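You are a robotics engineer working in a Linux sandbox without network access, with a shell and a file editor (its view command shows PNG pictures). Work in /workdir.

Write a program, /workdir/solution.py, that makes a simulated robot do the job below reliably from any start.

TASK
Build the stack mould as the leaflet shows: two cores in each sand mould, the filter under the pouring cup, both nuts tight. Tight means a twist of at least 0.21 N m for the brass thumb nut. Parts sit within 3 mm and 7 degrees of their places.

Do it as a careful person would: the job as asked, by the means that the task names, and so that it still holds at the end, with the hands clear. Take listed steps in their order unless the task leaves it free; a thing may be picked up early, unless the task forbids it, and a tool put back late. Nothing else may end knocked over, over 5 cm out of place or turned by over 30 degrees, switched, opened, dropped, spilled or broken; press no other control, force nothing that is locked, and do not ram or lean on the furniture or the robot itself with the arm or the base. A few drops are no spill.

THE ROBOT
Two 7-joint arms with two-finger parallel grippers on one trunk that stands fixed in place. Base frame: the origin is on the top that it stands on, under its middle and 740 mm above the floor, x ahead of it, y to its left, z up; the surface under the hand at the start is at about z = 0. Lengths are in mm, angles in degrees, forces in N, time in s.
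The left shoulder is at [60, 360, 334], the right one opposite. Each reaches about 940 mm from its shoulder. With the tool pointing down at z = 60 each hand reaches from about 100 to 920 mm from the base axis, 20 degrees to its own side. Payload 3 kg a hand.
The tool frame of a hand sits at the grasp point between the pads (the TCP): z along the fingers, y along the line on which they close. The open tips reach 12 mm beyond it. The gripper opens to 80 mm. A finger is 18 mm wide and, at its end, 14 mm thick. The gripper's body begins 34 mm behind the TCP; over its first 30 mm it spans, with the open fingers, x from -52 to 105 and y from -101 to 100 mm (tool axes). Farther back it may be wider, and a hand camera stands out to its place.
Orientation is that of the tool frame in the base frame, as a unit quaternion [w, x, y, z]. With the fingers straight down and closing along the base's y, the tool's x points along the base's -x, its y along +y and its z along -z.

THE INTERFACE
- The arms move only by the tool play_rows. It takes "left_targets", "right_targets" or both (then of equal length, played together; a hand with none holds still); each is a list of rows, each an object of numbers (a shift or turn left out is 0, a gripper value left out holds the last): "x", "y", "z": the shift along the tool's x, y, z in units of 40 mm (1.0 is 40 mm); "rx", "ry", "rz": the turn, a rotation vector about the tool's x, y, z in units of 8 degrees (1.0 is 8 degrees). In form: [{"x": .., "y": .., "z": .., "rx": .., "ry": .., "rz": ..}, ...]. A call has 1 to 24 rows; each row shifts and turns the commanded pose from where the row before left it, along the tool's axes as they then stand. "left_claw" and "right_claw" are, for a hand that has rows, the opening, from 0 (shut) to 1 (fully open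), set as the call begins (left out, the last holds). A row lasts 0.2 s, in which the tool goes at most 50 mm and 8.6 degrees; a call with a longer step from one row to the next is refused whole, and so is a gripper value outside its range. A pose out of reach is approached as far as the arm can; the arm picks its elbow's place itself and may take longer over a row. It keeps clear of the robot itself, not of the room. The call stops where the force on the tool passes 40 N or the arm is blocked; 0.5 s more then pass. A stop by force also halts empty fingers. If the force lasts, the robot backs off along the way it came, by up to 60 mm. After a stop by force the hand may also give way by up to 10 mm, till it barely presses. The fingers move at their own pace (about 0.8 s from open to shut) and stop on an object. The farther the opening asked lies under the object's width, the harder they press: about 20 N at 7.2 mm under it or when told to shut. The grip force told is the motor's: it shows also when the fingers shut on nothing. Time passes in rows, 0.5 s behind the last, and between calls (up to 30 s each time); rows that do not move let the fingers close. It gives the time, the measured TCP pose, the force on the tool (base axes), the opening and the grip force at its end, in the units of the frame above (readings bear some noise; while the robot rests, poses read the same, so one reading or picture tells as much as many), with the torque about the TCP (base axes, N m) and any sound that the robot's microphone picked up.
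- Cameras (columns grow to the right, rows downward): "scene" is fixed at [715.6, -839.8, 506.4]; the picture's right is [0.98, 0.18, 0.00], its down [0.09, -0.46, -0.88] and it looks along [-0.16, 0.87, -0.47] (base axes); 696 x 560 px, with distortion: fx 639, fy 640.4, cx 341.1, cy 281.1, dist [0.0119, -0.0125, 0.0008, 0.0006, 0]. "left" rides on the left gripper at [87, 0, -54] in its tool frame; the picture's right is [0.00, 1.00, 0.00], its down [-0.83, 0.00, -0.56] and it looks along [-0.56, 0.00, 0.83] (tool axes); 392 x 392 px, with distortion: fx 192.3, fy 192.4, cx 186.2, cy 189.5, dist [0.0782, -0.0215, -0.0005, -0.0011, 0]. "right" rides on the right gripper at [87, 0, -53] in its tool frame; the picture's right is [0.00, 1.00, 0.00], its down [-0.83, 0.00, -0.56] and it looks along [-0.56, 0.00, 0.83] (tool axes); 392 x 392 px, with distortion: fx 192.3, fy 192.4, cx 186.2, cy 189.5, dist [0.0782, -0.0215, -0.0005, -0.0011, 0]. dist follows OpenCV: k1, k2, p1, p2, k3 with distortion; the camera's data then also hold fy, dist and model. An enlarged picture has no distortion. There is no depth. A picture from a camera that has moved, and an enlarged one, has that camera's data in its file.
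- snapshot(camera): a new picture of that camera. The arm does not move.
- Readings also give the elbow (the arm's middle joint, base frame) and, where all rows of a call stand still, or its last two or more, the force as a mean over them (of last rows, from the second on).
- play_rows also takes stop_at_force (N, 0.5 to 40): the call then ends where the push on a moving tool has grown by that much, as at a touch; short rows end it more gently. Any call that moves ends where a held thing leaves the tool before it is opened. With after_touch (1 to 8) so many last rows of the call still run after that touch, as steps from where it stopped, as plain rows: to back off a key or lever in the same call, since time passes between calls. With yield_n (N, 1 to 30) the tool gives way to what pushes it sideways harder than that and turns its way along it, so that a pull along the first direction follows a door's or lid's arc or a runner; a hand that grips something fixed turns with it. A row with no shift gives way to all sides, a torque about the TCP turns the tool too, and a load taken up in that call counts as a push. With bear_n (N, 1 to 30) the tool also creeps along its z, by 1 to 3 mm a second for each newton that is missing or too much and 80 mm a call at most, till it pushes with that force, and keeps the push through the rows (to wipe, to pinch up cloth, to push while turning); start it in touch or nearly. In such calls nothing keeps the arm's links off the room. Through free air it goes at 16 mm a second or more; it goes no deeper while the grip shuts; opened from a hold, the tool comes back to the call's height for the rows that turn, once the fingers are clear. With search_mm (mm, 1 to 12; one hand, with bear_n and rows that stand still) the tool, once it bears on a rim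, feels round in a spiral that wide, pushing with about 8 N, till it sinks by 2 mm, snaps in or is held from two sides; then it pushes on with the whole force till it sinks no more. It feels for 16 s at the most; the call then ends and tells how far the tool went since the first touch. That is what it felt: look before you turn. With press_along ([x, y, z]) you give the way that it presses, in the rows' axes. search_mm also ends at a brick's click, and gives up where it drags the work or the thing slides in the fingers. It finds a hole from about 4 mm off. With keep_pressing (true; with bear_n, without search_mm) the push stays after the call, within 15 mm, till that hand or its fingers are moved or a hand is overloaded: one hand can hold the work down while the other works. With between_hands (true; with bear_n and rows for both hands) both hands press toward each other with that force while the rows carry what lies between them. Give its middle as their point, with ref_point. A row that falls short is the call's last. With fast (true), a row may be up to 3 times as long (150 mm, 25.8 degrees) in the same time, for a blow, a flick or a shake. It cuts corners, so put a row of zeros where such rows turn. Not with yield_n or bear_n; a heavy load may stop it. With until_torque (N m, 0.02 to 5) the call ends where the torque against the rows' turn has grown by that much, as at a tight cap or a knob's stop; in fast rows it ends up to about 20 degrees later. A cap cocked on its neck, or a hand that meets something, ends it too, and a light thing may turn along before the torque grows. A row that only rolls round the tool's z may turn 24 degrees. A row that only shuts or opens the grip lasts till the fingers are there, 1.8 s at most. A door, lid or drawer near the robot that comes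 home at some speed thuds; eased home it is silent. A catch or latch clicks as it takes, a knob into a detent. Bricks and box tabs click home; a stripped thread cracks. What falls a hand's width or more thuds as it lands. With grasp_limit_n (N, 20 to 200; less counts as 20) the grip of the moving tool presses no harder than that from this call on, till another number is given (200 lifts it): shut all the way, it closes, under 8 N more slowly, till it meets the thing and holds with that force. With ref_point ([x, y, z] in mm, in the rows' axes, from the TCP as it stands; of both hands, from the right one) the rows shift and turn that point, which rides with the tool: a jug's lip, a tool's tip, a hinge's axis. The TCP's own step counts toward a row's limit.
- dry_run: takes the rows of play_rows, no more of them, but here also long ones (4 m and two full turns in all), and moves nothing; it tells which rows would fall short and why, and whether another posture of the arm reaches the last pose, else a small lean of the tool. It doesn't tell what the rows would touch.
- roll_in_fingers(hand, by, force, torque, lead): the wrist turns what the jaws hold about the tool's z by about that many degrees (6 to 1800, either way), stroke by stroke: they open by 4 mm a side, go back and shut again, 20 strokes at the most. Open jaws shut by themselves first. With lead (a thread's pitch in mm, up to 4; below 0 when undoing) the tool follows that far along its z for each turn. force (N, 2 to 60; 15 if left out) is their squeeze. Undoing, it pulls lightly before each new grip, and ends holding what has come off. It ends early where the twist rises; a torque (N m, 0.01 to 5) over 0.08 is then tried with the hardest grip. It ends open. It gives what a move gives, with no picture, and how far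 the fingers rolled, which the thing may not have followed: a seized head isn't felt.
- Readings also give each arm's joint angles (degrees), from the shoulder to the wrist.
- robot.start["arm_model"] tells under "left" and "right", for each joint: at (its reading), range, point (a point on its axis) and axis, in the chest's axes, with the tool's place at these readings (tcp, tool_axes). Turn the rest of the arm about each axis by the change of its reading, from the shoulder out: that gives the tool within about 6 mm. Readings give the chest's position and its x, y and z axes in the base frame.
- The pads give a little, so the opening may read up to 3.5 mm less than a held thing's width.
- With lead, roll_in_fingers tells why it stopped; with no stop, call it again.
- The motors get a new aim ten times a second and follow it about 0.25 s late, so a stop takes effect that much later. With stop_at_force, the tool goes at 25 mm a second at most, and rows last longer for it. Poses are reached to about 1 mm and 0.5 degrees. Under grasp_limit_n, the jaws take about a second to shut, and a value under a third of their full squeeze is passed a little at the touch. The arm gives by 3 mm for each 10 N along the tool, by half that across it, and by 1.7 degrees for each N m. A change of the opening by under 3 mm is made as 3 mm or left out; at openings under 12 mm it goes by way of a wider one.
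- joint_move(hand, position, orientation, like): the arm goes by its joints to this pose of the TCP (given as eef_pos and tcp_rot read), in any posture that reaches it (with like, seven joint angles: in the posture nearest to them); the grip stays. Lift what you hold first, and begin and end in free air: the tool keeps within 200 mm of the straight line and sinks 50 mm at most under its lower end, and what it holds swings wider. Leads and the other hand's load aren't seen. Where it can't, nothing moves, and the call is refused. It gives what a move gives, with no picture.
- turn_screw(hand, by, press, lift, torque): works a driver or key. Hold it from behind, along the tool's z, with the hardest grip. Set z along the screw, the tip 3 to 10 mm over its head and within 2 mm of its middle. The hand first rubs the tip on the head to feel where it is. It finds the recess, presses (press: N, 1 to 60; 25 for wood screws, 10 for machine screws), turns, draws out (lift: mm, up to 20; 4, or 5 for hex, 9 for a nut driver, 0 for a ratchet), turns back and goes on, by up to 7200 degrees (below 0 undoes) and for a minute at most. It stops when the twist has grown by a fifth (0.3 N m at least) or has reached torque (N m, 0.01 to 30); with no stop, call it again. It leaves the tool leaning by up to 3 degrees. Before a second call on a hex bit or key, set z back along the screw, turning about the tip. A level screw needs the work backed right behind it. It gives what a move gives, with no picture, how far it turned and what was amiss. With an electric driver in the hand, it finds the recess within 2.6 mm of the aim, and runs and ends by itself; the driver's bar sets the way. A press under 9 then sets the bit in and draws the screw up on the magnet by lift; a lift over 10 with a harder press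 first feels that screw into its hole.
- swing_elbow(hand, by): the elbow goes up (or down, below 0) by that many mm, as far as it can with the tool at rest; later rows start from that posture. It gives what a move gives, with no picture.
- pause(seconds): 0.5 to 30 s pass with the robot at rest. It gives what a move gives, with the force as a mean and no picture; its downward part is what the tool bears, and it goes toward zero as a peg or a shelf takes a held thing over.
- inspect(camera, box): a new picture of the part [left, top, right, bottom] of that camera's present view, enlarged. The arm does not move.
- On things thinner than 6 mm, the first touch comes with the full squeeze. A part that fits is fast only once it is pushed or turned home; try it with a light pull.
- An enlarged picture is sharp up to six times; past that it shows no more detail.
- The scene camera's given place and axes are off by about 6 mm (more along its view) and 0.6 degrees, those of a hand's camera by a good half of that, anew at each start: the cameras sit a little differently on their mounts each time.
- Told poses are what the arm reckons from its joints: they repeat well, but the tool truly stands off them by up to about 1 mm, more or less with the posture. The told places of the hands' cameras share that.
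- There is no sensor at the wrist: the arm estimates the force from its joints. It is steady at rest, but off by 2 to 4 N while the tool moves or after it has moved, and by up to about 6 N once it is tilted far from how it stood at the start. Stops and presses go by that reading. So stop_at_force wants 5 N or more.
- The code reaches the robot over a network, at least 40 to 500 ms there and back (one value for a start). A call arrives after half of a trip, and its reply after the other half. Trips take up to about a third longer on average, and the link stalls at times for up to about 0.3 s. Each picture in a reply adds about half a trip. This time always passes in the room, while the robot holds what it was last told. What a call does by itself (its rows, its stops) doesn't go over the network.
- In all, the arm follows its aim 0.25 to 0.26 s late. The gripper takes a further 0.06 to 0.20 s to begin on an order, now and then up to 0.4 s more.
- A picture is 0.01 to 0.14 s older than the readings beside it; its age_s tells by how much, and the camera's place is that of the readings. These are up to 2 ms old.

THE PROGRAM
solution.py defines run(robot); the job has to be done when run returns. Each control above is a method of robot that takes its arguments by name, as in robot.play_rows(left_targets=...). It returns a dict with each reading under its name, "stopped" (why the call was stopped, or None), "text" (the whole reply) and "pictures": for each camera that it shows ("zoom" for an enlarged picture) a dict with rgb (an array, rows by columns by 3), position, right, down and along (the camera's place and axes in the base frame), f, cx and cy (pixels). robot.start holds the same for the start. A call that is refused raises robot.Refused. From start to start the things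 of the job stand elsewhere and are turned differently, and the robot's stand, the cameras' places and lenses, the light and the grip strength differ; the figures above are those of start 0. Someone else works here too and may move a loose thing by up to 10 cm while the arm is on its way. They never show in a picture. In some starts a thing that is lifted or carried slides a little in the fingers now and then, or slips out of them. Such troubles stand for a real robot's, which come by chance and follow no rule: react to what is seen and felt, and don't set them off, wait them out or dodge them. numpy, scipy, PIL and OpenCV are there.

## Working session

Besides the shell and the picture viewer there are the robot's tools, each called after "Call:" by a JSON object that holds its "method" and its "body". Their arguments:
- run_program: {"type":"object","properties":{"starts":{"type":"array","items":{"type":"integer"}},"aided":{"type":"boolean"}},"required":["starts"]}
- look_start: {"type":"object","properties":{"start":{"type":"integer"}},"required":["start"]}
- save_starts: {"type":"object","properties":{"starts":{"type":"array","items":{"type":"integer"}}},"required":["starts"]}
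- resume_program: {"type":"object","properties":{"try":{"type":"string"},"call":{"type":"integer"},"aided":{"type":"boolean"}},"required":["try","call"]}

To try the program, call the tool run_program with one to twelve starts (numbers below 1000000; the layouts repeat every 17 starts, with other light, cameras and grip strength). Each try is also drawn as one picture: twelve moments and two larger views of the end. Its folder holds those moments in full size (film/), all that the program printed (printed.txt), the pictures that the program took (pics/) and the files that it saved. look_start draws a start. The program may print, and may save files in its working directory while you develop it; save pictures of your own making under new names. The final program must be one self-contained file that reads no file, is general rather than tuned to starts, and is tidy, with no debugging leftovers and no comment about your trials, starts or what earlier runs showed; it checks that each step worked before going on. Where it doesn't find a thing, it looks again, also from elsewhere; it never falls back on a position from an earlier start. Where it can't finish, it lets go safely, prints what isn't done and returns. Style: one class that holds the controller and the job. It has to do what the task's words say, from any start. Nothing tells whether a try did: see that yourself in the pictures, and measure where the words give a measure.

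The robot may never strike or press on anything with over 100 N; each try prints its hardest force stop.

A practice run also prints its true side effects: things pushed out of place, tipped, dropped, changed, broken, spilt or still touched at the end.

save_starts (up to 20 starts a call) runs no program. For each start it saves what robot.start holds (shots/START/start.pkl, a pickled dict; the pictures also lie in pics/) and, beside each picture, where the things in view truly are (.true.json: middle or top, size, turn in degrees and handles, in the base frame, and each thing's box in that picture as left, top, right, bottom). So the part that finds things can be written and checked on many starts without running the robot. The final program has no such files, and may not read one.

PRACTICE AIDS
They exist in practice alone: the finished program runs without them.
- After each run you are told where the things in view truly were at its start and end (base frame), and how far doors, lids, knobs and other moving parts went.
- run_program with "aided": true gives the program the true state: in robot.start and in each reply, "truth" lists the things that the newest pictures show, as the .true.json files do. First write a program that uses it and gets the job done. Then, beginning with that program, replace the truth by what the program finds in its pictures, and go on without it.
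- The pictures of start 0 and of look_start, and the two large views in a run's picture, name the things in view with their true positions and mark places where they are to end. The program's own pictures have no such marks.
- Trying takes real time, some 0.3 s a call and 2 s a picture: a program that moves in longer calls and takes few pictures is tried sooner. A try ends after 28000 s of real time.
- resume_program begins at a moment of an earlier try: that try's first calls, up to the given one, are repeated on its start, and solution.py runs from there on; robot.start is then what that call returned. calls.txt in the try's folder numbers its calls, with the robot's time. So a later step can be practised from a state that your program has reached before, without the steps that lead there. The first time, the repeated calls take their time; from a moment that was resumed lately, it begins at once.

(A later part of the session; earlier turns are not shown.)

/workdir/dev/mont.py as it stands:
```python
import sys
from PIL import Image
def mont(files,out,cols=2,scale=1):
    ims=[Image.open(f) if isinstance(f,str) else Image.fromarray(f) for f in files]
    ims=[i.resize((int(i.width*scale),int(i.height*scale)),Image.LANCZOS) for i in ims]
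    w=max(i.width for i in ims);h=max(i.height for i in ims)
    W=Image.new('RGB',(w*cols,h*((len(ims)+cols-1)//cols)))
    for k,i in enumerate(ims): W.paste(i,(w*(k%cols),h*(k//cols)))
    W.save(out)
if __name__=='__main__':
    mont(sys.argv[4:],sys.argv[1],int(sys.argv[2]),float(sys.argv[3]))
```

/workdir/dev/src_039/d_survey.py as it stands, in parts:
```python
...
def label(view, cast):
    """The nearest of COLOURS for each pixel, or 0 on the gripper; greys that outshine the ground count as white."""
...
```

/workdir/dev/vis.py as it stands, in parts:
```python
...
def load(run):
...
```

```bash
cd /workdir; cat dev/trailer.py; cat dev/show.py dev/state.py; sed -n 1,80p runs/039_start126/printed.txt | cut -c1-260
```

```text
# ======================= development trailer =======================
import pickle, time, zlib, base64, traceback, copy
np.set_printoptions(suppress=True, precision=2, linewidth=200)
LOG, VIEWS, STATES = [], [], {}
B = StackMouldBuilder
def _d(t): return f"{t.kind} {middle(t).round(1)} yaw {heading(t.pose[:3,0]):.1f} lean {lean(t.pose):.1f} s{t.score:.2f}"
def _p(h,p): return f"{p[:3,3].round(1)} tw {yaw_of(h,p)[1]:.0f} tilt {np.degrees(np.arcsin(p[2,0])):.0f} roll {np.degrees(np.arcsin(p[2,1])):.0f}"
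class Proxy:
    def __init__(s, r, n=0): s.r=r; s.n=n; s.start=r.start; s.Refused=r.Refused; s.t=r.start.get('t',0); s.truth=[]
    def __getattr__(s, k):
        f=getattr(s.r,k)
        def g(**a):
            s.n+=1; out=f(**a); s.t=out.get('t',s.t)
            if k=='inspect': s.pic=out['pictures']['zoom']
            if out.get('truth'): s.truth=out['truth']
            if k in ('roll_in_fingers','swing_elbow','joint_move'):
                h=a['hand']; print('   ',k,round(a.get('by',0)),'t',out['t'],out[h+'_eef_pos'],'elbow',out[h+'_elbow'],'q',np.round(out[h+'_joint angles']).astype(int),out.get('fingers rolled'),out.get('strokes'),out['stopped'],out.get('sound') or '')
            if (k=='dry_run' and 'every row is in reach' not in out['text']): print('     ',k,out['text'][:330].replace('\n',' '))
            return out
        return g
def wrap(name, after=None, before=None):
    f=getattr(B,name)
    def g(self,*a,**k):
        pre=before(self,*a,**k) if before else None
        try: out=f(self,*a,**k)
        except Mishap as e:
            if not hasattr(e,'said'): e.said=print(f'   !{name}: {e}')
            raise
        except (ValueError,IndexError,TypeError,KeyError,AttributeError,NameError,cv2.error) as e:
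            print('BUG',traceback.format_exc()[-700:]); raise Mishap('bug')
        if after: after(self,out,pre,*a,**k)
        return out
    setattr(B,name,g)
def a_play(s,out,pre,poses,**o):
    h=s.hand; e=s.tool()[:3,3]-poses[-1][:3,3]; r=np.degrees(Rotation.from_matrix(s.tool()[:3,:3]@poses[-1][:3,:3].T).magnitude())
    print(f"      #{s.robot.n} t{s.robot.t:.0f} {h[0]} n{len(poses)} {s.tool()[:3,3].round(1)} e{e.round(1)} r{r:.1f} F{np.round(s.reply[h+'_contact_force'])} M{np.round(s.reply[h+'_moment'],2)} w{s.width()} g{s.reply[h+'_gripper_force']} q{np.round(s.reply[h+'_joint angles']).astype(int)} sag{arm_joints(h,s.tool()[None])[0][0,2]-s.reply[h+'_elbow'][2]:.0f}",(s.reply['stopped'] or '').replace('the force on the tool changed by as much as was asked','TOUCH').replace("; the commanded pose now lies on the row's line, as far along as the tool got",'')[:150], s.reply.get('sound') or '')
wrap('play',a_play)
def a_zoom(s,v,pre,*a):
    v.id=len(VIEWS)
    VIEWS.append(dict(png=cv2.imencode('.png',s.robot.pic['rgb'])[1],f=v.f,tool=v.tool,centre=v.centre,mount=v.mount,correction=v.correction.copy(),width=s.width(),hand=s.hand,cast=s.cast.get(s.hand),held=copy.deepcopy(s.held and (s.held.kind,s.held.pose)),truth=s.robot.truth,n=s.robot.n))
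wrap('zoom',a_zoom)
_fit=fit; LAST=[None]
def fit(thing,views,slack,span,others=(),calibrate=False):
    p0=thing.pose.copy(); out=_fit(thing,views,slack,span,others,calibrate); LAST[0]=out
    LOG.append((thing.kind,[getattr(v,'id',None) for v in views],p0,thing.pose.copy(),out,[(t.kind,t.pose) for t in others],bool(len(views) and np.allclose(views[0].tool,np.eye(4)))))
    return out
def tru(s,t):
    T=[x for x in s.robot.truth if t.kind in x['name'] or (t.kind=='tips' and 'base' in x['name'])]
    if not T: return ''
    x=min(T,key=lambda x:norm(middle(t)-x['centre'])); return f"| true {x['centre']} {x['yaw']} {x['tilt']}"
wrap('confirm',lambda s,o,pre,t,v:print(f'   confirm v{v[-1].id} {o}',_d(t),'moved',(middle(t)-pre).round(1),'sup',LAST[0].round(2),tru(s,t)),lambda s,t,v:middle(t))
wrap('study',lambda s,o,pre,t:print(f'   study v{len(VIEWS)-1} {o}',pre,'->',_d(t),tru(s,t)),lambda s,t:_d(t))
def a_held(s,o,pre,v,*a):
    w=part(s.held.kind,v.tool@s.held.pose); print(f'   held v{v.id} turn {o:.1f} shift',(middle(s.held)-pre).round(2),'sup',LAST[0].round(2),_d(w),tru(s,w))
wrap('measure_held',a_held,lambda s,v,*a:middle(s.held))
wrap('measure_holder',lambda s,o,pre,st,v:print(f'   holder v{v[-1].id}',_d(s.holder(st)),'moved',(middle(s.holder(st))-pre).round(2),'sup',np.round([l[4].max() for l in LOG[-9:]],2)[[0,np.argmax([l[4].max() for l in LOG[-9:]])]],tru(s,s.holder(st))),lambda s,st,v:middle(s.holder(st)))
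wrap('seated',lambda s,o,pre,st,t:print(f'   seated v{len(VIEWS)-1} {o}',_d(t),'off',(t.pose[:3,3]-s.goal(st)[:3,3]).round(1),'sup',LAST[0].round(2),tru(s,t)))
wrap('pass_ledge',lambda s,o,pre,st,p,l,r:print(f'   ledge {l} r{r} {o} h{s.height(st):.1f}'))
wrap('search',lambda s,o,pre,st:print(f'   search h{pre:.1f}->{s.height(st):.1f}',s.reply['stopped'][28:70] if s.reply['stopped'] else None),lambda s,st:s.height(st))
wrap('hover',lambda s,o,pre,st,p:o or print('   hover False'))
wrap('insert',lambda s,o,pre,st,p:print(f'   insert {o}'))
wrap('plan',lambda s,p,pre,*a:print('  PLAN',f'{time.process_time()-pre:.1f}s',p and f"{_d(p.thing)} {p.hand} final {p.final} w{p.width} c{p.cost:.1f} {_p(p.hand,p.pick)} -> {_p(p.hand,p.place)}"),lambda *a:time.process_time())
wrap('calibrate',lambda s,o,pre,h:print('   calib',h,s.correction[h][:3,3].round(2),np.degrees(Rotation.from_matrix(s.correction[h][:3,:3]).as_rotvec()).round(2),LAST[0].round(2)))
def a_survey(s,o,pre):
    for t in s.stack+s.loose: print('    ',_d(t))
    print('  SURVEY missing',s.missing(),'t',s.robot.t)
wrap('survey',a_survey)
def snapshot(s,tag):
    s.old=0
    d={k:v for k,v in vars(s).items() if k not in('robot','reply','room') and not callable(v)}
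    d=copy.deepcopy(d)
    for v in d['wide'].values(): v.image=np.zeros(v.image.shape,np.uint8)
    if d['past'] is not None: d['past']=np.clip(d['past'],-120,120).astype(np.int8)
    d['bench']=d['bench'].astype(np.int16)
    STATES[s.robot.n]=(tag,zlib.compress(pickle.dumps(d),1))
T0=time.time()
def b_attempt(s,st):
    print(f'STEP {22-len(s.steps)} {st.kind} {st.x} call {s.robot.n} t {s.robot.t:.0f} real {time.time()-T0:.0f}'); snapshot(s,st.kind)
wrap('attempt',None,b_attempt)
wrap('screw_down',None,lambda s,st,p:(print('SCREW call',s.robot.n),snapshot(s,'screw')))
def restore(robot,n,blob):
    s=B.__new__(B); vars(s).update(pickle.loads(zlib.decompress(base64.b64decode(blob))))
    s.robot,s.reply=Proxy(robot,n),robot.start; s.bench=np.float32(s.bench); s.past=np.float32(s.past)
    for t in s.stack+s.loose+[s.held]*bool(s.held): t.solid=SHAPES[t.kind]; t.hidden=getattr(t,'hidden',False)
    s.update_room(); s.aim={h:s.tool(h) for h in SIDE}; s.tried=getattr(s,'tried',[]); s.origin=getattr(s,'origin',None); s.steps=leaflet()[21-len(s.steps)-getattr(s,'old',1)*(len(s.steps)>1):]
    s.recover=lambda:vars(s).pop('recover')
    first=[True]; old=s.survey
    def survey():
        if first: first.pop()
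        else: old()
    s.survey=survey
    return s
def run(robot):
    s=restore(robot,*RESUME) if RESUME else B(Proxy(robot))
    try: experiment(s)
    except BaseException: print(traceback.format_exc()[-900:])
    print(' '*2600+'END t',s.robot.t,'real',round(time.time()-T0),'left',len(s.steps),'surveys',s.surveys)
    pickle.dump((VIEWS,LOG),open('views.pkl','wb')); pickle.dump(STATES,open('states.pkl','wb'))
def experiment(s): s.build()
RESUME=None
"""show.py RUN ids... : last fit(s) drawn on each view"""
exec(open('/workdir/dev/vis.py').read())
view,L,V=load(sys.argv[1]); ims=[]
for i in sys.argv[2:]:
    raw=i.endswith('r'); i=int(i.rstrip('r')); v=view(i); last={}
    for l in L:
        if i in l[1]: last[(l[0],l[6])]=l
    T=[(part(k,(v.tool if it else np.eye(4))@l[3]),[part(*o) for o in l[5]],it) for (k,it),l in last.items()] if not raw else []
    im=cv2.resize(v.rgb,None,fx=1.25,fy=1.25,interpolation=cv2.INTER_CUBIC)
    for t,oth,it in T:
        w=view(i)
        if it: w.screens=[]
        e=find_edges(t,w,oth,1.)
        if e is None: continue
        s=(e.strength*np.exp(-0.5*(e.where/np.maximum(0.26*e.scale,0.7)[:,None])**2)).sum(1)
        for u,k in zip(e.pixels,s): cv2.circle(im,tuple(np.int32(((u+0.5)*1.25-0.5)*16)),16,(0,255,0) if k>0.4 else (255,0,0),-1,cv2.LINE_AA,4)
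    cv2.putText(im,str(i),(5,22),0,0.7,(255,255,0),2); ims.append(im)
mont(ims,'/tmp/m.png',min(4,len(ims)),1)
exec(open('/workdir/dev/vis.py').read())
import zlib
def states(run): return pickle.load(open(glob.glob(f'/workdir/runs/{run}*')[0]+'/states.pkl','rb'))
def state(run,n=None):
    S=states(run); n=max(k for k in S if n is None or k<=n)
    d=Record(**pickle.loads(zlib.decompress(S[n][1]))); d.bench=np.float32(d.bench); d.past=np.float32(d.past); d.call=n
    for t in d.stack+d.loose: t.solid=SHAPES[t.kind]
    return d
def mapimg(d,scale=0.6):
    h=draw_heights(d.bench,d.stack+d.loose)
    im=cv2.applyColorMap(np.uint8(np.sqrt(h.clip(0,280)/280)*255),cv2.COLORMAP_TURBO)[...,::-1].copy()
    im[d.past>0]//=2
    for x in range(0,1100,100): cv2.line(im,(0,x),(20,x),(255,255,255),2); cv2.putText(im,str(x),(22,x+8),0,0.8,(255,255,255),2)
    for y in range(0,1500,100): cv2.putText(im,str(y-700),(y-25,1090),0,0.8,(255,255,255),2)
    return cv2.resize(im,None,fx=scale,fy=scale,interpolation=cv2.INTER_AREA)
if __name__=='__main__' and sys.argv[0].endswith('state.py'):
    mont([mapimg(state(*(a.split(':')[0],int(a.split(':')[1])) if ':' in a else (a,)),0.5) for a in sys.argv[1:]],'/tmp/m.png',2,1)
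      #1 t1 r n1 [ 670.9 -131.8  305.2] e[0. 0. 0.] r0.0 F[-0.  0.  0.] M[-0.01 -0.01  0.  ] w80.0 g0.0 q[16 19  5 96 -2 64 22] sag1  
      #2 t2 r n1 [ 670.9 -131.8  305.2] e[0. 0. 0.] r0.0 F[0. 0. 0.] M[0.   0.   0.01] w80.0 g0.0 q[16 19  5 96 -2 64 22] sag1  
      #3 t6 r n14 [ 294.  -230.4  440.3] e[-0.  -0.1 -0.9] r0.3 F[ 2.  0. -0.] M[-0.13 -0.11 -0.13] w80.0 g0.0 q[ 17 -42   4 138   9 101  20] sag1  
      #10 t12 r n11 [ 603.8 -169.7  441.3] e[-0.2  0.6  0.1] r0.2 F[ 1.  1. -0.] M[-0.1   0.   -0.22] w80.0 g0.1 q[ 14  16   4  79   5 103  18] sag0  
      #17 t19 r n13 [ 400.  -469.2  329.5] e[ 0.   0.8 -0.5] r0.3 F[ 2. -1. -0.] M[ 0.04  0.25 -0.26] w80.0 g0.0 q[ -1 -35 -16 152 -10  63 -10] sag4  
      #18 t21 l n7 [484.3 330.2 440.4] e[-0.5  0.3 -0.2] r0.3 F[ 3.  0. -2.] M[ 0.19  0.41 -0.16] w80.0 g0.0 q[  0 -12   3 113   2  97   3] sag1  
      #25 t27 l n8 [695.2 291.  439.7] e[ 0.4  1.1 -0.9] r0.3 F[ 2.  0. -2.] M[ 0.22  0.26 -0.13] w80.0 g0.0 q[  3  35   4  50   0 114   7] sag1  
      #37 t52 l n25 [517.  267.1 131.8] e[ 0.3 -0.6  0. ] r0.3 F[-1.  2.  2.] M[-0.15 -0.05 -0.08] w80.0 g0.1 q[  -4    7   15  147   -8   21 -159] sag-0  
      #39 t57 l n17 [510.6 335.2 131.7] e[ 0.   0.5 -0.1] r0.2 F[-0.  3.  1.] M[-0.22  0.04  0.02] w80.0 g0.1 q[  2   6   2 145  -8  32 -47] sag1  
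      #41 t60 l n10 [582.  170.   93.1] e[-0.3 -0.8 -0.3] r0.4 F[ 2.  1. -1.] M[0.31 0.26 0.13] w80.0 g0.1 q[17 48  4 81 -1 96  3] sag0  
      #43 t64 l n14 [503.9 212.  131.6] e[-0.2  0.1 -0.2] r0.4 F[1. 2. 1.] M[-0.15  0.11 -0.18] w80.0 g0.0 q[ 23   8  -5 143  12  30  70] sag1  
      #50 t75 l n31 [520.3 339.4 124.8] e[0.5 0.6 0.6] r0.2 F[-2.  1.  1.] M[-0.07 -0.06  0.02] w80.0 g0.0 q[  -6    7    8  148   -7   20 -156] sag0  
      #52 t80 l n18 [525.5 434.4 124.7] e[0.8 0.2 0.5] r0.2 F[0. 1. 2.] M[-0.09  0.09 -0.12] w80.0 g0.0 q[  0  10  -8 141  -5  32 -49] sag1  
      #54 t83 l n10 [583.2 263.2  85.2] e[-0.4 -0.9 -0.6] r0.3 F[ 3.  2. -1.] M[0.23 0.46 0.07] w80.0 g0.0 q[14 45 -6 89  6 92  0] sag1  
      #56 t87 l n14 [487.7 306.4 124.1] e[-0.4 -0.4 -0.1] r0.3 F[2. 1. 1.] M[-0.06  0.27 -0.11] w80.0 g0.1 q[ 23   4 -16 150  14  27  70] sag0  
   !calibrate: the left camera does not measure a mould
Trying again: the left camera does not measure a mould
      #58 t89 l n1 [487.8 306.3 124.1] e[ 0.1 -0.1  0. ] r0.1 F[2. 1. 1.] M[-0.07  0.27 -0.11] w80.0 g0.1 q[ 23   4 -16 150  14  27  70] sag1  
      #59 t92 l n9 [487.7 306.6 164.4] e[-0.1  0.3  0.3] r0.0 F[-1.  1.  1.] M[-0.02  0.05 -0.12] w80.0 g0.0 q[ 23  -2 -17 150   8  33  74] sag0  
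      #60 t95 l n12 [440.1 369.8 441.4] e[-0.4 -0.6  0.8] r0.2 F[ 2.  1. -0.] M[0.16 0.27 0.04] w80.0 g0.0 q[ 30 -22 -26 121  -7  98   7] sag5  
      #67 t101 l n8 [651.  330.6 440.5] e[ 0.5  0.2 -0.1] r0.2 F[-0.  1. -0.] M[ 0.01 -0.05  0.02] w80.0 g0.0 q[ 24  23 -28  72  10 107  -3] sag4  
      #74 t108 l n11 [399.9 470.2 329.5] e[-0.1  0.2 -0.5] r0.2 F[0. 1. 0.] M[-0.07  0.08 -0.09] w80.0 g0.0 q[ 16 -40 -31 151 -21  66   0] sag21  
    swing_elbow 21 t 109.2 [399.8, 470.0, 329.6] elbow [-61.1, 389.0, 635.9] q [  2 -36 -18 152 -12  64  -8] None None None 
      #76 t112 r n12 [ 250.  -190.3  441.1] e[ 0.2 -0.5 -0.1] r0.2 F[ 0.  1. -2.] M[ 0.   -0.04 -0.2 ] w80.0 g0.1 q[ 15 -47  12 140  16 103  23] sag6  
      #83 t119 r n11 [ 559.9 -130.1  440.2] e[ 0.1 -0.3 -1. ] r0.2 F[1. 0. 1.] M[-0.09 -0.15 -0.11] w80.0 g0.1 q[ 10  10  13  88   5 100  24] sag0  
      #94 t142 r n12 [ 502.9 -218.9  126. ] e[0.1 0.7 0.3] r0.3 F[1. 0. 0.] M[-0.01  0.05 -0.11] w80.0 g0.1 q[  8   8   8 144   8  29  73] sag0  
      #96 t146 r n17 [ 512.  -344.7  125.5] e[-0.6 -0.6 -0.2] r0.1 F[ 1. -0.  0.] M[ 0.1   0.19 -0.3 ] w80.0 g0.1 q[ -7   8   9 144 -10  32 -45] sag0  
      #98 t150 r n10 [ 464.6 -123.5  119.7] e[-0.4  0.3 -0.3] r0.3 F[ 1. -1.  1.] M[ 0.21 -0.04 -0.16] w80.0 g0.1 q[ 24  24  19 123 -44  74 -24] sag4  
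      #99 t152 r n4 [ 464.8 -124.5   87.2] e[-0.2 -0.7 -0.6] r0.2 F[ 1. -0.  0.] M[ 0.28  0.07 -0.22] w80.0 g0.0 q[ 25  28  18 122 -46  71 -22] sag4  
      #101 t156 r n15 [ 519.  -273.4  125.1] e[ 0.4  0.  -0.6] r0.4 F[-0.  1. -0.] M[-0.01 -0.01 -0.23] w80.0 g0.0 q[ -16    9   25  147  -13   21 -156] sag2  
   calib right [ 6.31 -0.09 -6.12] [-0.15 -0.29  0.15] [0.82 0.78 0.79 0.81]
      #104 t164 r n25 [ 399.4 -469.6  329.7] e[-0.6  0.4 -0.3] r0.1 F[0. 1. 2.] M[-0.15 -0.05 -0.28] w80.0 g0.1 q[-42 -37  22 152  15  64 -31] sag10  
      #110 t172 l n25 [516.1 268.7 134. ] e[-0.2  0.4  0.4] r0.3 F[ 0. -0.  0.] M[-0.02  0.13 -0.08] w80.0 g0.0 q[  39    7  -26  147    4   22 -168] sag1  
      #112 t177 l n17 [510.9 335.1 133.3] e[ 0.7 -0.3 -0.3] r0.1 F[-0. -2.  0.] M[ 0.25 -0.17  0.  ] w80.0 g0.1 q[ 52   9 -47 145   5  32 -56] sag3  
      #114 t180 l n10 [581.9 171.8  95.5] e[0.1 0.4 0.2] r0.3 F[-1. -1. -1.] M[0.5  0.28 0.  ] w80.0 g0.1 q[ 44  54 -33  81  22  99 -12] sag21  
    swing_elbow 21 t 181.7 [582.1, 171.8, 95.6] elbow [318.8, 225.8, 480.0] q [ 32  49 -17  81  11  96  -5] None None None 
      #117 t186 l n14 [503.  212.6 133.9] e[-0.6 -0.   0.3] r0.2 F[ 2.  1. -0.] M[-0.01  0.22 -0.04] w80.0 g0.0 q[ 50   9 -31 143  18  31  66] sag1  
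      #124 t196 l n31 [519.4 338.6 127.1] e[ 0.2 -0.3 -0.6] r0.3 F[1. 2. 1.] M[-0.15  0.17 -0.13] w80.0 g0.0 q[  18    7  -15  148    1   21 -162] sag0  
      #126 t201 l n17 [524.  434.  127.3] e[-0.  -0.2 -0.4] r0.3 F[ 1. -1.  1.] M[ 0.23  0.25 -0.11] w80.0 g0.1 q[ 27  11 -34 141   5  32 -56] sag2  
      #128 t204 l n10 [583.4 263.9  89.7] e[ 0.4 -0.3  0.3] r0.3 F[-1. -0. -2.] M[0.44 0.35 0.  ] w80.0 g0.1 q[ 31  48 -26  89  18  94  -8] sag12  
      #130 t208 l n14 [486.8 306.6 128.2] e[-0.7 -0.3  0.5] r0.3 F[ 1.  1. -0.] M[-0.07  0.16 -0.04] w80.0 g0.1 q[ 56   6 -48 150  20  28  66] sag2  
   calib left [ 2.97  5.58 -5.67] [-0.15  0.21 -0.24] [0.67 0.77 0.76 0.55]
      #132 t241 l n12 [400.5 471.1 329.4] e[ 0.5  1.1 -0.6] r0.3 F[1. 0. 1.] M[0.14 0.18 0.02] w80.0 g0.0 q[ 37 -52 -48 149 -37  75  14] sag69  
    swing_elbow 69 t 243.0 [400.6, 470.6, 330.0] elbow [-57.1, 377.0, 638.1] q [ -2 -35 -15 151  -9  63 -10] None None None 
      #137 t248 r n11 [ 578.5 -395.5   92. ] e[-0.3  0.2 -0.9] r0.3 F[ 1. -1. -0.] M[ 0.12  0.03 -0.18] w80.0 g0.2 q[-38  25  33 129 -24  37   6] sag9  
      #139 t251 r n10 [ 661.4 -242.    68.6] e[-0.6 -0.2 -0.4] r0.4 F[ 1. -1.  1.] M[ 0.16 -0.25 -0.11] w80.0 g0.0 q[  2  61  26  67 -40 101 -15] sag13  
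      #140 t252 r n2 [ 661.8 -242.4   54.9] e[-0.2 -0.6 -0.1] r0.3 F[2. 0. 0.] M[-0.04 -0.05 -0.15] w80.0 g0.1 q[  2  63  25  67 -40 100 -15] sag14  
      #142 t256 r n10 [ 578.8 -247.7   93.2] e[-0.  -0.   0.3] r0.2 F[ 2. -0.  1.] M[ 0.01  0.13 -0.07] w80.0 g0.0 q[-25  27  36 127 -26  38  22] sag13  
   study v70 False core [ 572.4 -332.7   20. ] yaw 0.5 lean 8.3 s0.63 -> core [ 574.2 -336.5   12.1] yaw -0.0 lean 0.0 s0.42 | true [574.0, -337.0, 12.0] 48.0 0
      #144 t263 r n13 [ 399.1 -469.9  329.2] e[-0.9  0.1 -0.8] r0.3 F[ 0. -1.  0.] M[ 0.16 -0.01 -0.16] w80.0 g0.0 q[-42 -37  22 152  15  64 -31] sag10  
      #148 t268 l n12 [598.7 320.3  94.2] e[-0.6  0.4 -0.7] r0.3 F[-1.  0.  0.] M[ 0.02  0.09 -0.05] w80.0 g0.2 q[ 11  23  -6 126   2  36 -12] sag0  
      #150 t271 l n10 [680.8 174.1  61.4] e[-0.5  0.3  0.2] r0.2 F[0. 1. 0.] M[0.25 0.13 0.06] w80.0 g0.1 q[ 26  68  -4  51 -18 100 -29] sag2  
      #151 t273 l n2 [681.5 173.9  56.5] e[ 0.2  0.1 -0. ] r0.2 F[ 1.  2. -1.] M[0.29 0.25 0.2 ] w80.0 g0.1 q[ 26  69  -4  50 -18 100 -29] sag2  
      #153 t276 l n10 [660.9 259.2  95.9] e[ 0.  -0.1  1. ] r0.5 F[0. 4. 1.] M[-0.25  0.03 -0.11] w80.0 g0.1 q[  1  31   9 114 -16  37 -73] sag2  
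   study v73 True filter [594.  267.1  22.3] yaw -0.9 lean 0.9 s0.62 -> filter [595.  268.6  19.1] yaw -0.0 lean 0.0 s0.65 | true [595.0, 270.0, 19.0] 90.0 0
      #158 t282 l n5 [700.9 328.5 110.7] e[-0.6 -0.2 -0.8] r0.3 F[-1.  1. -1.] M[ 0.04  0.04 -0.02] w80.0 g0.1 q[ -3  34   7 105 -13  43 -74] sag2  
      #160 t285 l n7 [574.6 276.2 111.7] e[-0.1 -0.   0.2] r0.2 F[-0.  2. -0.] M[ 0.04  0.   -0.04] w80.0 g0.1 q[  6  18   4 130  -7  36 -32] sag1  
      #162 t288 l n8 [639.7 215.   73.1] e[0.1 0.3 0. ] r0.1 F[-1.  0.  0.] M[ 0.31 -0.03  0.03] w80.0 g0.1 q[ 21  54  -1  74 -18  93 -21] sag0  
   study v76 True cup [623.8 336.7  38.9] yaw -0.2 lean 0.5 s0.58 -> cup [625.  339.1  36.1] yaw -0.0 lean 0.0 s0.54 
      #164 t293 l n15 [400.1 470.  330.6] e[0.1 0.  0.6] r0.3 F[-1.  0.  0.] M[ 0.14 -0.08  0.02] w80.0 g0.1 q[ -2 -35 -14 152  -9  63 -10] sag4  
      #168 t299 r n16 [ 662.4 -136.1   90. ] e[ 1.1 -0.9 -0.6] r0.2 F[1. 0. 1.] M[-0.02  0.   -0.17] w80.0 g0.0 q[-12  44  36 101 -29  50  51] sag23  
    swing_elbow 23 t 300.2 [662.4, -136.0, 90.2] elbow [317.1, -323.9, 532.1] q [  2  39  20 102 -13  46  42] None None None 
      #171 t305 r n18 [ 739.  -113.2   90.6] e[ 0.3 -1.6 -0. ] r0.2 F[ 1. -1. -2.] M[ 0.11  0.13 -0.3 ] w80.0 g0.1 q[ -4  54  34  80 -39  57 -65] sag23  
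    swing_elbow 23 t 306.8 [739.2, -112.6, 90.3] elbow [341.8, -285.1, 481.0] q [ 11  49  12  82 -18  52 -75] None None None 
      #174 t313 r n22 [735.5 -77.   90.6] e[ 0.5 -0.4 -0. ] r0.2 F[0. 1. 0.] M[-0.01 -0.05 -0.17] w80.0 g0.0 q[29 51 -9 78 15 54 68] sag2  
   study v79 False core [ 687.1 -115.6   17.7] yaw 0.3 lean 2.1 s0.51 -> collar [ 684.3 -106.8    5.9] yaw -0.0 lean 0.0 s0.11 
      #179 t321 r n7 [ 587.5 -180.    97.2] e[-0.8 -0.8 -0.7] r0.2 F[ 1. -1.  1.] M[ 0.14  0.04 -0.03] w80.0 g0.0 q[ 29  24 -10 124  16  35  59] sag2  
      #181 t324 r n8 [ 731.6 -206.9   59.5] e[ 0.3  0.3 -0.4] r0.3 F[ 1.  1. -0.] M[-0.11 -0.07 -0.09] w80.0 g0.0 q[ 2 65  2 58 33 87 44] sag2  
      #183 t327 r n8 [693.4 -74.4  98.2] e[0.4 0.1 0.3] r0.3 F[3. 0. 0.] M[-0.11  0.36 -0.02] w80.0 g0.0 q[ 33  44 -12  90  17  49  66] sag3  
   study v82 False core [ 643.4 -114.8   24.9] yaw 1.4 lean 1.8 s0.46 -> core [ 643.8 -110.1   21.9] yaw 0.0 lean 0.0 s0.47 | true [644.0, -110.0, 22.0] 94.0 0
      #188 t336 r n6 [ 600.9 -139.3   95.4] e[ 0.  -0.5  0.4] r0.4 F[ 2. -0. -0.] M[ 0.16  0.08 -0.05] w80.0 g0.0 q[ 33  28 -12 118  17  37  58] sag2  
      #191 t344 r n32 [677.6 -92.1  94.6] e[-0.2 -0.6 -0.4] r0.2 F[ 1.  0. -0.] M[-0.13 -0.02 -0.19] w80.0 g0.1 q[  -1   42   27  101  -30   39 -148] sag13  
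      #193 t349 r n17 [ 679.9 -104.9   94.9] e[-0.5  0.2 -0.1] r0.5 F[ 0. -0.  0.] M[-0.03  0.11 -0.16] w80.0 g0.1 q[ 18  40   5  95  -9  48 -42] sag2  
   study v85 False core [653.  -76.9  22.1] yaw -0.0 lean 0.0 s0.45 -> collar [654.  -67.2  16. ] yaw -0.0 lean 0.0 s0.11 
      #195 t358 r n17 [ 400.  -469.3  331.7] e[0.  0.7 1.7] r0.3 F[ 1. -0. -1.] M[ 0.03  0.1  -0.38] w80.0 g0.0 q[ -5 -35 -12 151  -8  63 -11] sag3  
      #199 t362 l n12 [624.3 411.4 113. ] e[-0.5 -0.2 -0.9] r0.1 F[-0. -0. -0.] M[ 0.02 -0.02  0.02] w80.0 g0.1 q[  4  24 -10 120   5  41  -8] sag1  
      #200 t364 l n3 [624.1 411.3  89.7] e[-0.7 -0.3 -0.2] r0.2 F[ 2. -1. -0.] M[ 0.2   0.2  -0.08] w80.0 g0.2 q[  4  27  -9 120   6  39  -9] sag1  
      #202 t368 l n13 [735.5 404.9  89.7] e[-0.   0.  -0.2] r0.3 F[ 0.  1. -2.] M[-0.03  0.1  -0.04] w80.0 g0.1 q[ -6  41   4  96 -11  45 -76] sag1  
      #204 t373 l n18 [711.  359.7  89.8] e[ 0.7  0.  -0.1] r0.2 F[ 0. -0. -1.] M[-0.05  0.18 -0.02] w80.0 g0.1 q[ 12  39 -14 100  17  47  29] sag3  
   study v88 True nut [647.4 411.7  17.3] yaw 0.0 lean 0.0 s0.41 -> nut [647.9 414.2  18.1] yaw -5.6 lean 0.6 s0.66 
```

```bash
cd /workdir; ls runs/039_start126 | head -30; ls runs/039_start126/pics | wc -l; ls runs/039_start126/pics | head
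```

```text
calls.txt
film
film.png
pics
printed.txt
solution.py
states.pkl
views.pkl
2882
000_left.json
000_left.png
000_right.json
000_right.png
000_scene.json
000_scene.png
005_zoom.json
005_zoom.png
006_zoom.json
006_zoom.png
```

```bash
cd /workdir; python dev/show.py 039_start126 68 69 70 70r 77r 80 81 82r; grep -n "study" runs/039_start126/printed.txt | cut -c1-200 | head -50
```

```text
49:   study v70 False core [ 572.4 -332.7   20. ] yaw 0.5 lean 8.3 s0.63 -> core [ 574.2 -336.5   12.1] yaw -0.0 lean 0.0 s0.42 | true [574.0, -337.0, 12.0] 48.0 0
55:   study v73 True filter [594.  267.1  22.3] yaw -0.9 lean 0.9 s0.62 -> filter [595.  268.6  19.1] yaw -0.0 lean 0.0 s0.65 | true [595.0, 270.0, 19.0] 90.0 0
59:   study v76 True cup [623.8 336.7  38.9] yaw -0.2 lean 0.5 s0.58 -> cup [625.  339.1  36.1] yaw -0.0 lean 0.0 s0.54 
66:   study v79 False core [ 687.1 -115.6   17.7] yaw 0.3 lean 2.1 s0.51 -> collar [ 684.3 -106.8    5.9] yaw -0.0 lean 0.0 s0.11 
70:   study v82 False core [ 643.4 -114.8   24.9] yaw 1.4 lean 1.8 s0.46 -> core [ 643.8 -110.1   21.9] yaw 0.0 lean 0.0 s0.47 | true [644.0, -110.0, 22.0] 94.0 0
74:   study v85 False core [653.  -76.9  22.1] yaw -0.0 lean 0.0 s0.45 -> collar [654.  -67.2  16. ] yaw -0.0 lean 0.0 s0.11 
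80:   study v88 True nut [647.4 411.7  17.3] yaw 0.0 lean 0.0 s0.41 -> nut [647.9 414.2  18.1] yaw -5.6 lean 0.6 s0.66 
139:   study v100 False core [ 609.  -169.5   22. ] yaw 0.0 lean 0.0 s0.58 -> filter [ 620.3 -186.1   19. ] yaw 0.0 lean 0.0 s0.07 | true [595.0, 270.0, 19.0] 90.0 0
153:   study v127 True collar [591.  410.8  16. ] yaw 0.0 lean 0.0 s0.50 -> collar [592.2 413.8  16. ] yaw -0.0 lean 0.0 s0.50 
158:   study v130 False collar [583.9 486.6  16. ] yaw 0.0 lean 0.0 s0.47 -> collar [585.2 490.6  16.2] yaw -0.0 lean 0.0 s0.46 
164:   study v133 False core [ 686.6 -116.5   17.6] yaw -0.0 lean 1.4 s0.45 -> collar [ 686.5 -117.1   16. ] yaw 0.0 lean 0.0 s0.12 
168:   study v136 False core [651.2 -73.   27.5] yaw -3.8 lean 2.2 s0.42 -> core [664.4 -63.5  22. ] yaw 0.0 lean 0.0 s0.09 | true [653.0, -71.0, 22.0] 113.0 0
173:   study v139 True mould [453.5 278.4  24.9] yaw -0.1 lean 2.3 s0.34 -> mould [464.8 281.1  23.8] yaw 0.1 lean 0.4 s0.59 | true [465.0, 282.0, 24.0] 180.0 0
179:   study v142 True core [ 589.  -268.9   22. ] yaw 0.0 lean 0.0 s0.59 -> core [ 588.9 -267.7   21.9] yaw 0.0 lean 0.0 s0.48 | true [589.0, -268.0, 22.0] 29.0 0
183:   study v145 False core [ 604.  -223.8   22. ] yaw -0.0 lean 0.0 s0.66 -> filter [ 620.5 -239.6   19. ] yaw -0.0 lean 0.0 s0.07 | true [595.0, 270.0, 19.0] 90.0 0
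187:   study v148 True filter [ 620.3 -186.1   19. ] yaw 0.0 lean 0.0 s0.07 -> core [ 609.2 -168.7   22. ] yaw -0.0 lean 0.0 s0.52 | true [609.0, -169.0, 22.0] -155.0 0
191:   study v151 False core [ 612.9 -321.9   22. ] yaw -0.0 lean 0.0 s0.62 -> core [ 613.  -320.9   22.1] yaw -0.0 lean 0.0 s0.31 | true [613.0, -321.0, 22.0] -121.0 0
198:   study v154 False collar [520.2   1.2  22.8] yaw -5.7 lean 66.6 s0.37 -> filter [520.    9.5  41. ] yaw -5.1 lean 77.6 s0.21 | true [595.0, 270.0, 19.0] 90.0 0
222:   study v158 True core [ 609.2 -168.7   22. ] yaw -0.0 lean 0.0 s0.52 -> core [ 609. -169.   22.] yaw -0.0 lean 0.0 s0.49 | true [609.0, -169.0, 22.0] -155.0 0
256:   study v167 True core [ 588.9 -267.7   21.9] yaw 0.0 lean 0.0 s0.48 -> core [ 589.1 -267.9   22.2] yaw 0.0 lean 0.0 s0.50 | true [589.0, -268.0, 22.0] 29.0 0
331:   study v208 True collar [584.1 487.6  16. ] yaw -0.0 lean 0.0 s0.46 -> collar [585.5 490.3  16.3] yaw -0.0 lean 0.0 s0.69 
336:   study v211 False core [ 687.  -115.5   17.1] yaw -0.3 lean 0.7 s0.43 -> core [ 689.1 -114.8   12. ] yaw 0.0 lean 0.0 s0.32 | true [689.0, -115.0, 12.0] -147.0 0
341:   study v214 False core [652.2 -75.3  24.3] yaw -3.2 lean 3.1 s0.37 -> core [653.3 -68.7  22. ] yaw -0.0 lean 0.0 s0.10 | true [653.0, -71.0, 22.0] 113.0 0
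347:   study v217 True cup [624.1 336.3  36. ] yaw 0.0 lean 0.0 s0.47 -> cup [625.1 338.7  36.1] yaw 0.0 lean 0.0 s0.60 
377:   study v244 False core [ 686.7 -116.    17.5] yaw -0.1 lean 1.2 s0.45 -> filter [ 680.6 -107.8   19. ] yaw -0.0 lean 0.0 s0.10 | true [595.0, 270.0, 19.0] 90.0 0
381:   study v247 False core [ 641.5 -109.9   27.1] yaw -4.6 lean 13.8 s0.38 -> core [ 643.9 -110.    21.9] yaw -0.0 lean 0.0 s0.45 | true [644.0, -110.0, 22.0] 94.0 0
412:   study v274 True collar [591.1 410.5  16. ] yaw 0.0 lean 0.0 s0.49 -> collar [592.2 413.4  15.9] yaw -0.0 lean 0.0 s0.49 
417:   study v277 False core [ 686.6 -116.3   18. ] yaw -0.1 lean 0.9 s0.45 -> core [ 688.9 -114.7   12. ] yaw 0.0 lean 0.0 s0.28 | true [689.0, -115.0, 12.0] -147.0 0
449:   study v304 False cover [442.8 367.   25.8] yaw -0.2 lean 1.4 s0.53 -> cover [447.6 369.   22.1] yaw 0.1 lean 0.7 s0.25 | true [465.0, 370.0, 22.0] -180.0 0
454:   study v307 True nut [647.6 470.7  20.2] yaw 4.2 lean 4.8 s0.52 -> nut [648.3 473.8  18.2] yaw -6.1 lean 0.3 s0.71 
459:   study v310 True core [651.4 -71.6  29.1] yaw 1.3 lean 2.0 s0.46 -> core [652.9 -70.5  22.1] yaw -0.0 lean 0.0 s0.49 | true [653.0, -71.0, 22.0] 113.0 0
465:   study v313 True nut [647.1 411.5  21.5] yaw 2.1 lean 4.6 s0.41 -> nut [647.8 413.7  18.2] yaw -6.0 lean 0.5 s0.66 
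470:   study v316 True cup [624.9 336.3  36. ] yaw -0.0 lean 0.0 s0.37 -> cup [624.7 338.8  36.3] yaw 0.0 lean 0.0 s0.55 
496:   study v320 False core [652.9 -70.5  22.1] yaw -0.0 lean 0.0 s0.49 -> core [665.6 -79.2  22. ] yaw -0.0 lean 0.0 s0.10 | true [653.0, -71.0, 22.0] 113.0 0
510:   study v347 False core [ 688.3 -120.4   12. ] yaw 0.0 lean 0.0 s0.44 -> collar [ 680.4 -109.4   16. ] yaw -0.0 lean 0.0 s0.10 
514:   study v350 False core [ 643.3 -115.5   22.1] yaw -0.0 lean 0.0 s0.41 -> core [ 643.9 -109.8   22. ] yaw -0.0 lean 0.0 s0.45 | true [644.0, -110.0, 22.0] 94.0 0
519:   study v353 False core [652.4 -76.2  22.1] yaw 0.0 lean 0.0 s0.38 -> core [654.8 -69.4  22. ] yaw 0.0 lean 0.0 s0.12 | true [653.0, -71.0, 22.0] 113.0 0
523:   study v356 False core [665.6 -79.2  22. ] yaw -0.0 lean 0.0 s0.10 -> core [656.1 -71.4  22. ] yaw -0.0 lean 0.0 s0.11 | true [653.0, -71.0, 22.0] 113.0 0
555:   study v383 False collar [  64.6 -606.5   20.5] yaw -26.0 lean 58.9 s0.50 -> core [  63.4 -630.9   12. ] yaw -0.0 lean 0.0 s0.05 | true [574.0, -337.0, 12.0] 48.0 0
559:   study v386 False core [ 686.8 -115.5   17.8] yaw -3.7 lean 0.8 s0.44 -> filter [ 680.3 -107.6   19. ] yaw 0.0 lean 0.0 s0.11 | true [595.0, 270.0, 19.0] 90.0 0
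563:   study v389 False core [ 574.4 -337.4   12. ] yaw -0.0 lean 0.0 s0.37 -> core [ 574.3 -336.3   12.1] yaw 0.0 lean 0.0 s0.43 | true [574.0, -337.0, 12.0] 48.0 0
569:   study v392 True cup [624.2 336.6  36. ] yaw -0.0 lean 0.0 s0.36 -> cup [625.  338.6  36.4] yaw -0.0 lean 0.0 s0.59 
600:   study v419 True nut [647.8 411.9  17.9] yaw 2.4 lean 8.1 s0.52 -> nut [647.7 413.7  18.3] yaw -6.4 lean 0.3 s0.67 
605:   study v422 False core [ 686.7 -115.7   17.7] yaw -0.5 lean 1.0 s0.44 -> filter [ 680.7 -107.8   19. ] yaw -0.0 lean 0.0 s0.11 | true [595.0, 270.0, 19.0] 90.0 0
609:   study v425 False core [ 641.8 -110.2   26.8] yaw 0.0 lean 8.1 s0.36 -> core [ 644.  -109.7   22. ] yaw 0.0 lean 0.0 s0.46 | true [644.0, -110.0, 22.0] 94.0 0
641:   study v452 True collar [590.8 411.1  16. ] yaw 0.0 lean 0.0 s0.49 -> collar [592.2 413.4  16. ] yaw -0.0 lean 0.0 s0.52 
646:   study v455 False core [ 686.6 -116.6   17.2] yaw -0.3 lean 1.3 s0.44 -> core [ 688.8 -114.7   12. ] yaw -0.0 lean 0.0 s0.30 | true [689.0, -115.0, 12.0] -147.0 0
651:   study v458 False core [651.1 -73.4  26.8] yaw -3.5 lean 2.8 s0.39 -> core [653.1 -64.5  22. ] yaw 0.0 lean 0.0 s0.11 | true [653.0, -71.0, 22.0] 113.0 0
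658:   study v461 True filter [595.  268.6  19.1] yaw -0.0 lean 0.0 s0.65 -> filter [594.8 268.3  18.9] yaw 0.0 lean 0.0 s0.66 | true [595.0, 270.0, 19.0] 90.0 0
688:   study v488 False core [ 685.8 -114.9   22. ] yaw -0.0 lean 0.0 s0.39 -> core [ 687.6 -114.6   12. ] yaw 0.0 lean 0.0 s0.14 | true [689.0, -115.0, 12.0] -147.0 0
```

View /tmp/m.png

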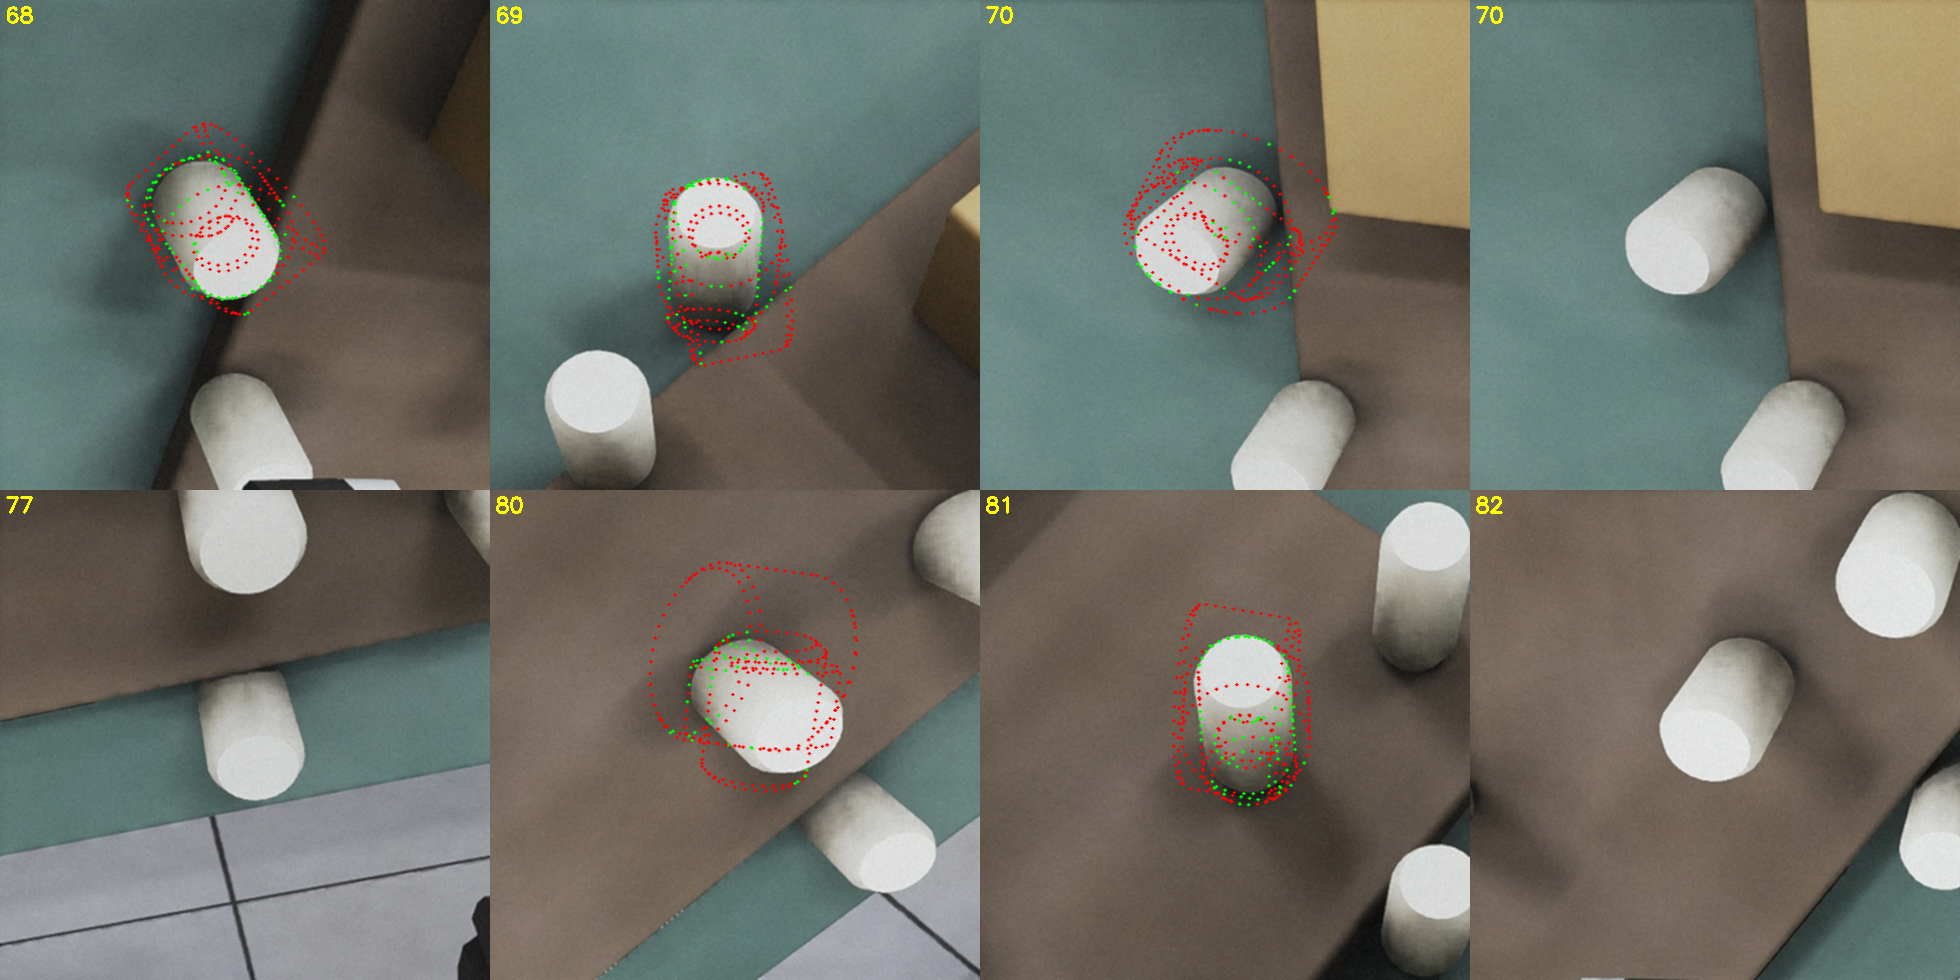

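```bash
cd /workdir; cat dev/vis.py; cat > dev/t_lab.py <<'E'
"""t_lab.py RUN ids : picture and labels"""
exec(open('/workdir/dev/vis.py').read())
view,L,V=load(sys.argv[1]); ims=[]
PAL=np.uint8([(0,0,0),(0,150,90),(120,70,30),(130,130,130),(255,255,255),(230,190,90),(200,60,60),(60,90,220),(255,220,0),(255,110,0),(255,0,255)])
for i in map(int,sys.argv[2:]):
    v=view(i); c=V[i]['cast']
    if c is None: c=[w['cast'] for w in V if w['hand']==V[i]['hand'] and w['cast'] is not None][0]
    print(i,c); ims+=[v.rgb.copy(),PAL[label(v,c)]]
mont(ims,'/tmp/m.png',min(4,len(ims)),1)
E
python dev/t_lab.py 039_start126 68 70 77 82 8 20
```

```text
import sys,glob,pickle,json,time
sys.path.insert(0,'/workdir/dev')
from mont import mont
for f in sorted(glob.glob('/workdir/src/[a-z]_*.py')): exec(compile(open(f).read(),f,'exec'))
def q2R(q): return Rotation.from_quat([q[1],q[2],q[3],q[0]]).as_matrix()
def mkview(e,h=None,corr=None):
    p=e['pic'];l=e['last']
    if h is None: h=min(('left','right'),key=lambda h:np.linalg.norm(np.array(l[h+'_eef_pos'])-p['position']))
    tool=frame(l[h+'_eef_pos'],q2R(l[h+'_tcp_rot']))
    told=frame(p['position'],np.c_[p['right'],p['down'],p['along']])
    return Record(hand=h,rgb=p['rgb'],image=cv2.GaussianBlur(np.float32(p['rgb']),(0,0),0.9),tool=tool,mount=np.linalg.inv(tool)@told,correction=np.eye(4) if corr is None else corr[h],f=p['f'],centre=np.array([p['cx'],p['cy']]),
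        gripper=Record(solid=hand_shape(l[h+'_grip_width']),pose=tool),screens=[],tag=e['tag'])
def thing(kind,pose): return part(kind,pose)
def draw(view,things,scale=2,others=()):
    im=cv2.resize(view.rgb,None,fx=scale,fy=scale,interpolation=cv2.INTER_CUBIC)
    for t in things:
        e=find_edges(t,view,others,1.)
        if e is None: continue
        s=(e.strength*np.exp(-0.5*(e.where/np.maximum(0.2*e.scale,0.7)[:,None])**2)).sum(1)
        for u,k in zip(e.pixels,s): cv2.circle(im,tuple(np.int32(((u+0.5)*scale-0.5)*16)),16,(0,255,0) if k>0.4 else (255,0,0),-1,cv2.LINE_AA,4)
    return im
def desc(t):
    return f"{t.kind} {middle(t).round(2)} yaw {heading(t.pose[:3,0]):.2f} lean {lean(t.pose):.2f}"
def survey(s): return pickle.load(open(glob.glob(f'/workdir/runs/01[23]_start{s}')[0]+'/log.pkl','rb'))
KIND={'mould stack base':'base','sand mould':'mould','white core':'core','brown cover mould':'cover','foam filter':'filter','blue clamp plate':'plate','spacer collar':'collar'}
def truth(s):
    T={}
    for c in ['scene','left','right']:
        for t in json.load(open(f'/workdir/shots/{s%17}/pics/000_{c}.true.json'))['things']: T[tuple(t['centre'])]=t
    return list(T.values())
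PAL=np.array([(0,0,0),(40,130,100),(120,85,60),(110,110,130),(255,255,255),(230,210,120),(150,40,50),(60,90,230),(200,160,0),(255,100,0),(0,0,90)],np.uint8)
def stations(s):
    L=survey(s)
    S=[[mkview(e,st[:-1]) for e in L if e['tag'].startswith(st+'_')] for st in ('right0','right1','left0','left1')]
    T=[t for t in truth(s) if KIND.get(t['name']) in ('mould','cover','plate') and t['tilt']==0]
    for A in (S[:2],S[2:]):
        c=colour_cast(A[0]+A[1]); corr=np.eye(4)
        for v in A[0]+A[1]: v.labels=label(v,c); v.labels*=1-silhouette(v.gripper,v); v.correction=corr
        for t in sorted(T,key=lambda t:np.linalg.norm(camera_of(A[0][0])[:2,3]+[100,0]-t['centre'][:2]))[:1]:
            m=part(KIND[t['name']],frame(np.array(t['centre'])-[0,0,t['size'][2]/2])@spin(t['yaw']))
            fit(m,showing(m,A[0]+A[1]),(0,0,0.3,0.3,0.3,0),9,calibrate=True)
    return S
def load(run):
    V,L=pickle.load(open(glob.glob(f'/workdir/runs/{run}*')[0]+'/views.pkl','rb'))
    def view(i,corr=None,intool=False):
        d=V[i]; rgb=cv2.imdecode(d['png'],1)
        v=Record(rgb=rgb,image=cv2.GaussianBlur(np.float32(rgb),(0,0),0.9),f=d['f'],tool=d['tool'],centre=d['centre'],mount=d['mount'],correction=d['correction'].copy() if corr is None else corr,
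            gripper=Record(solid=hand_shape(d['width']),pose=d['tool']),screens=[part(d['held'][0],d['tool']@d['held'][1])] if d['held'] else [],id=i,truth=d['truth'],hand=d['hand'])
        if d['cast'] is not None: v.labels=label(v,d['cast'])
        if intool: v.tool=np.eye(4); v.screens=[]; v.gripper=Record(solid=v.gripper.solid,pose=np.eye(4))
        return v
    return view,L,V
68 [ 0.00541064 -0.00047061]
70 [ 0.00541064 -0.00047061]
77 [ 0.00541064 -0.00047061]
82 [ 0.00541064 -0.00047061]
8 [ 0.00541064 -0.00047061]
20 [ 0.02894732 -0.02466723]
```

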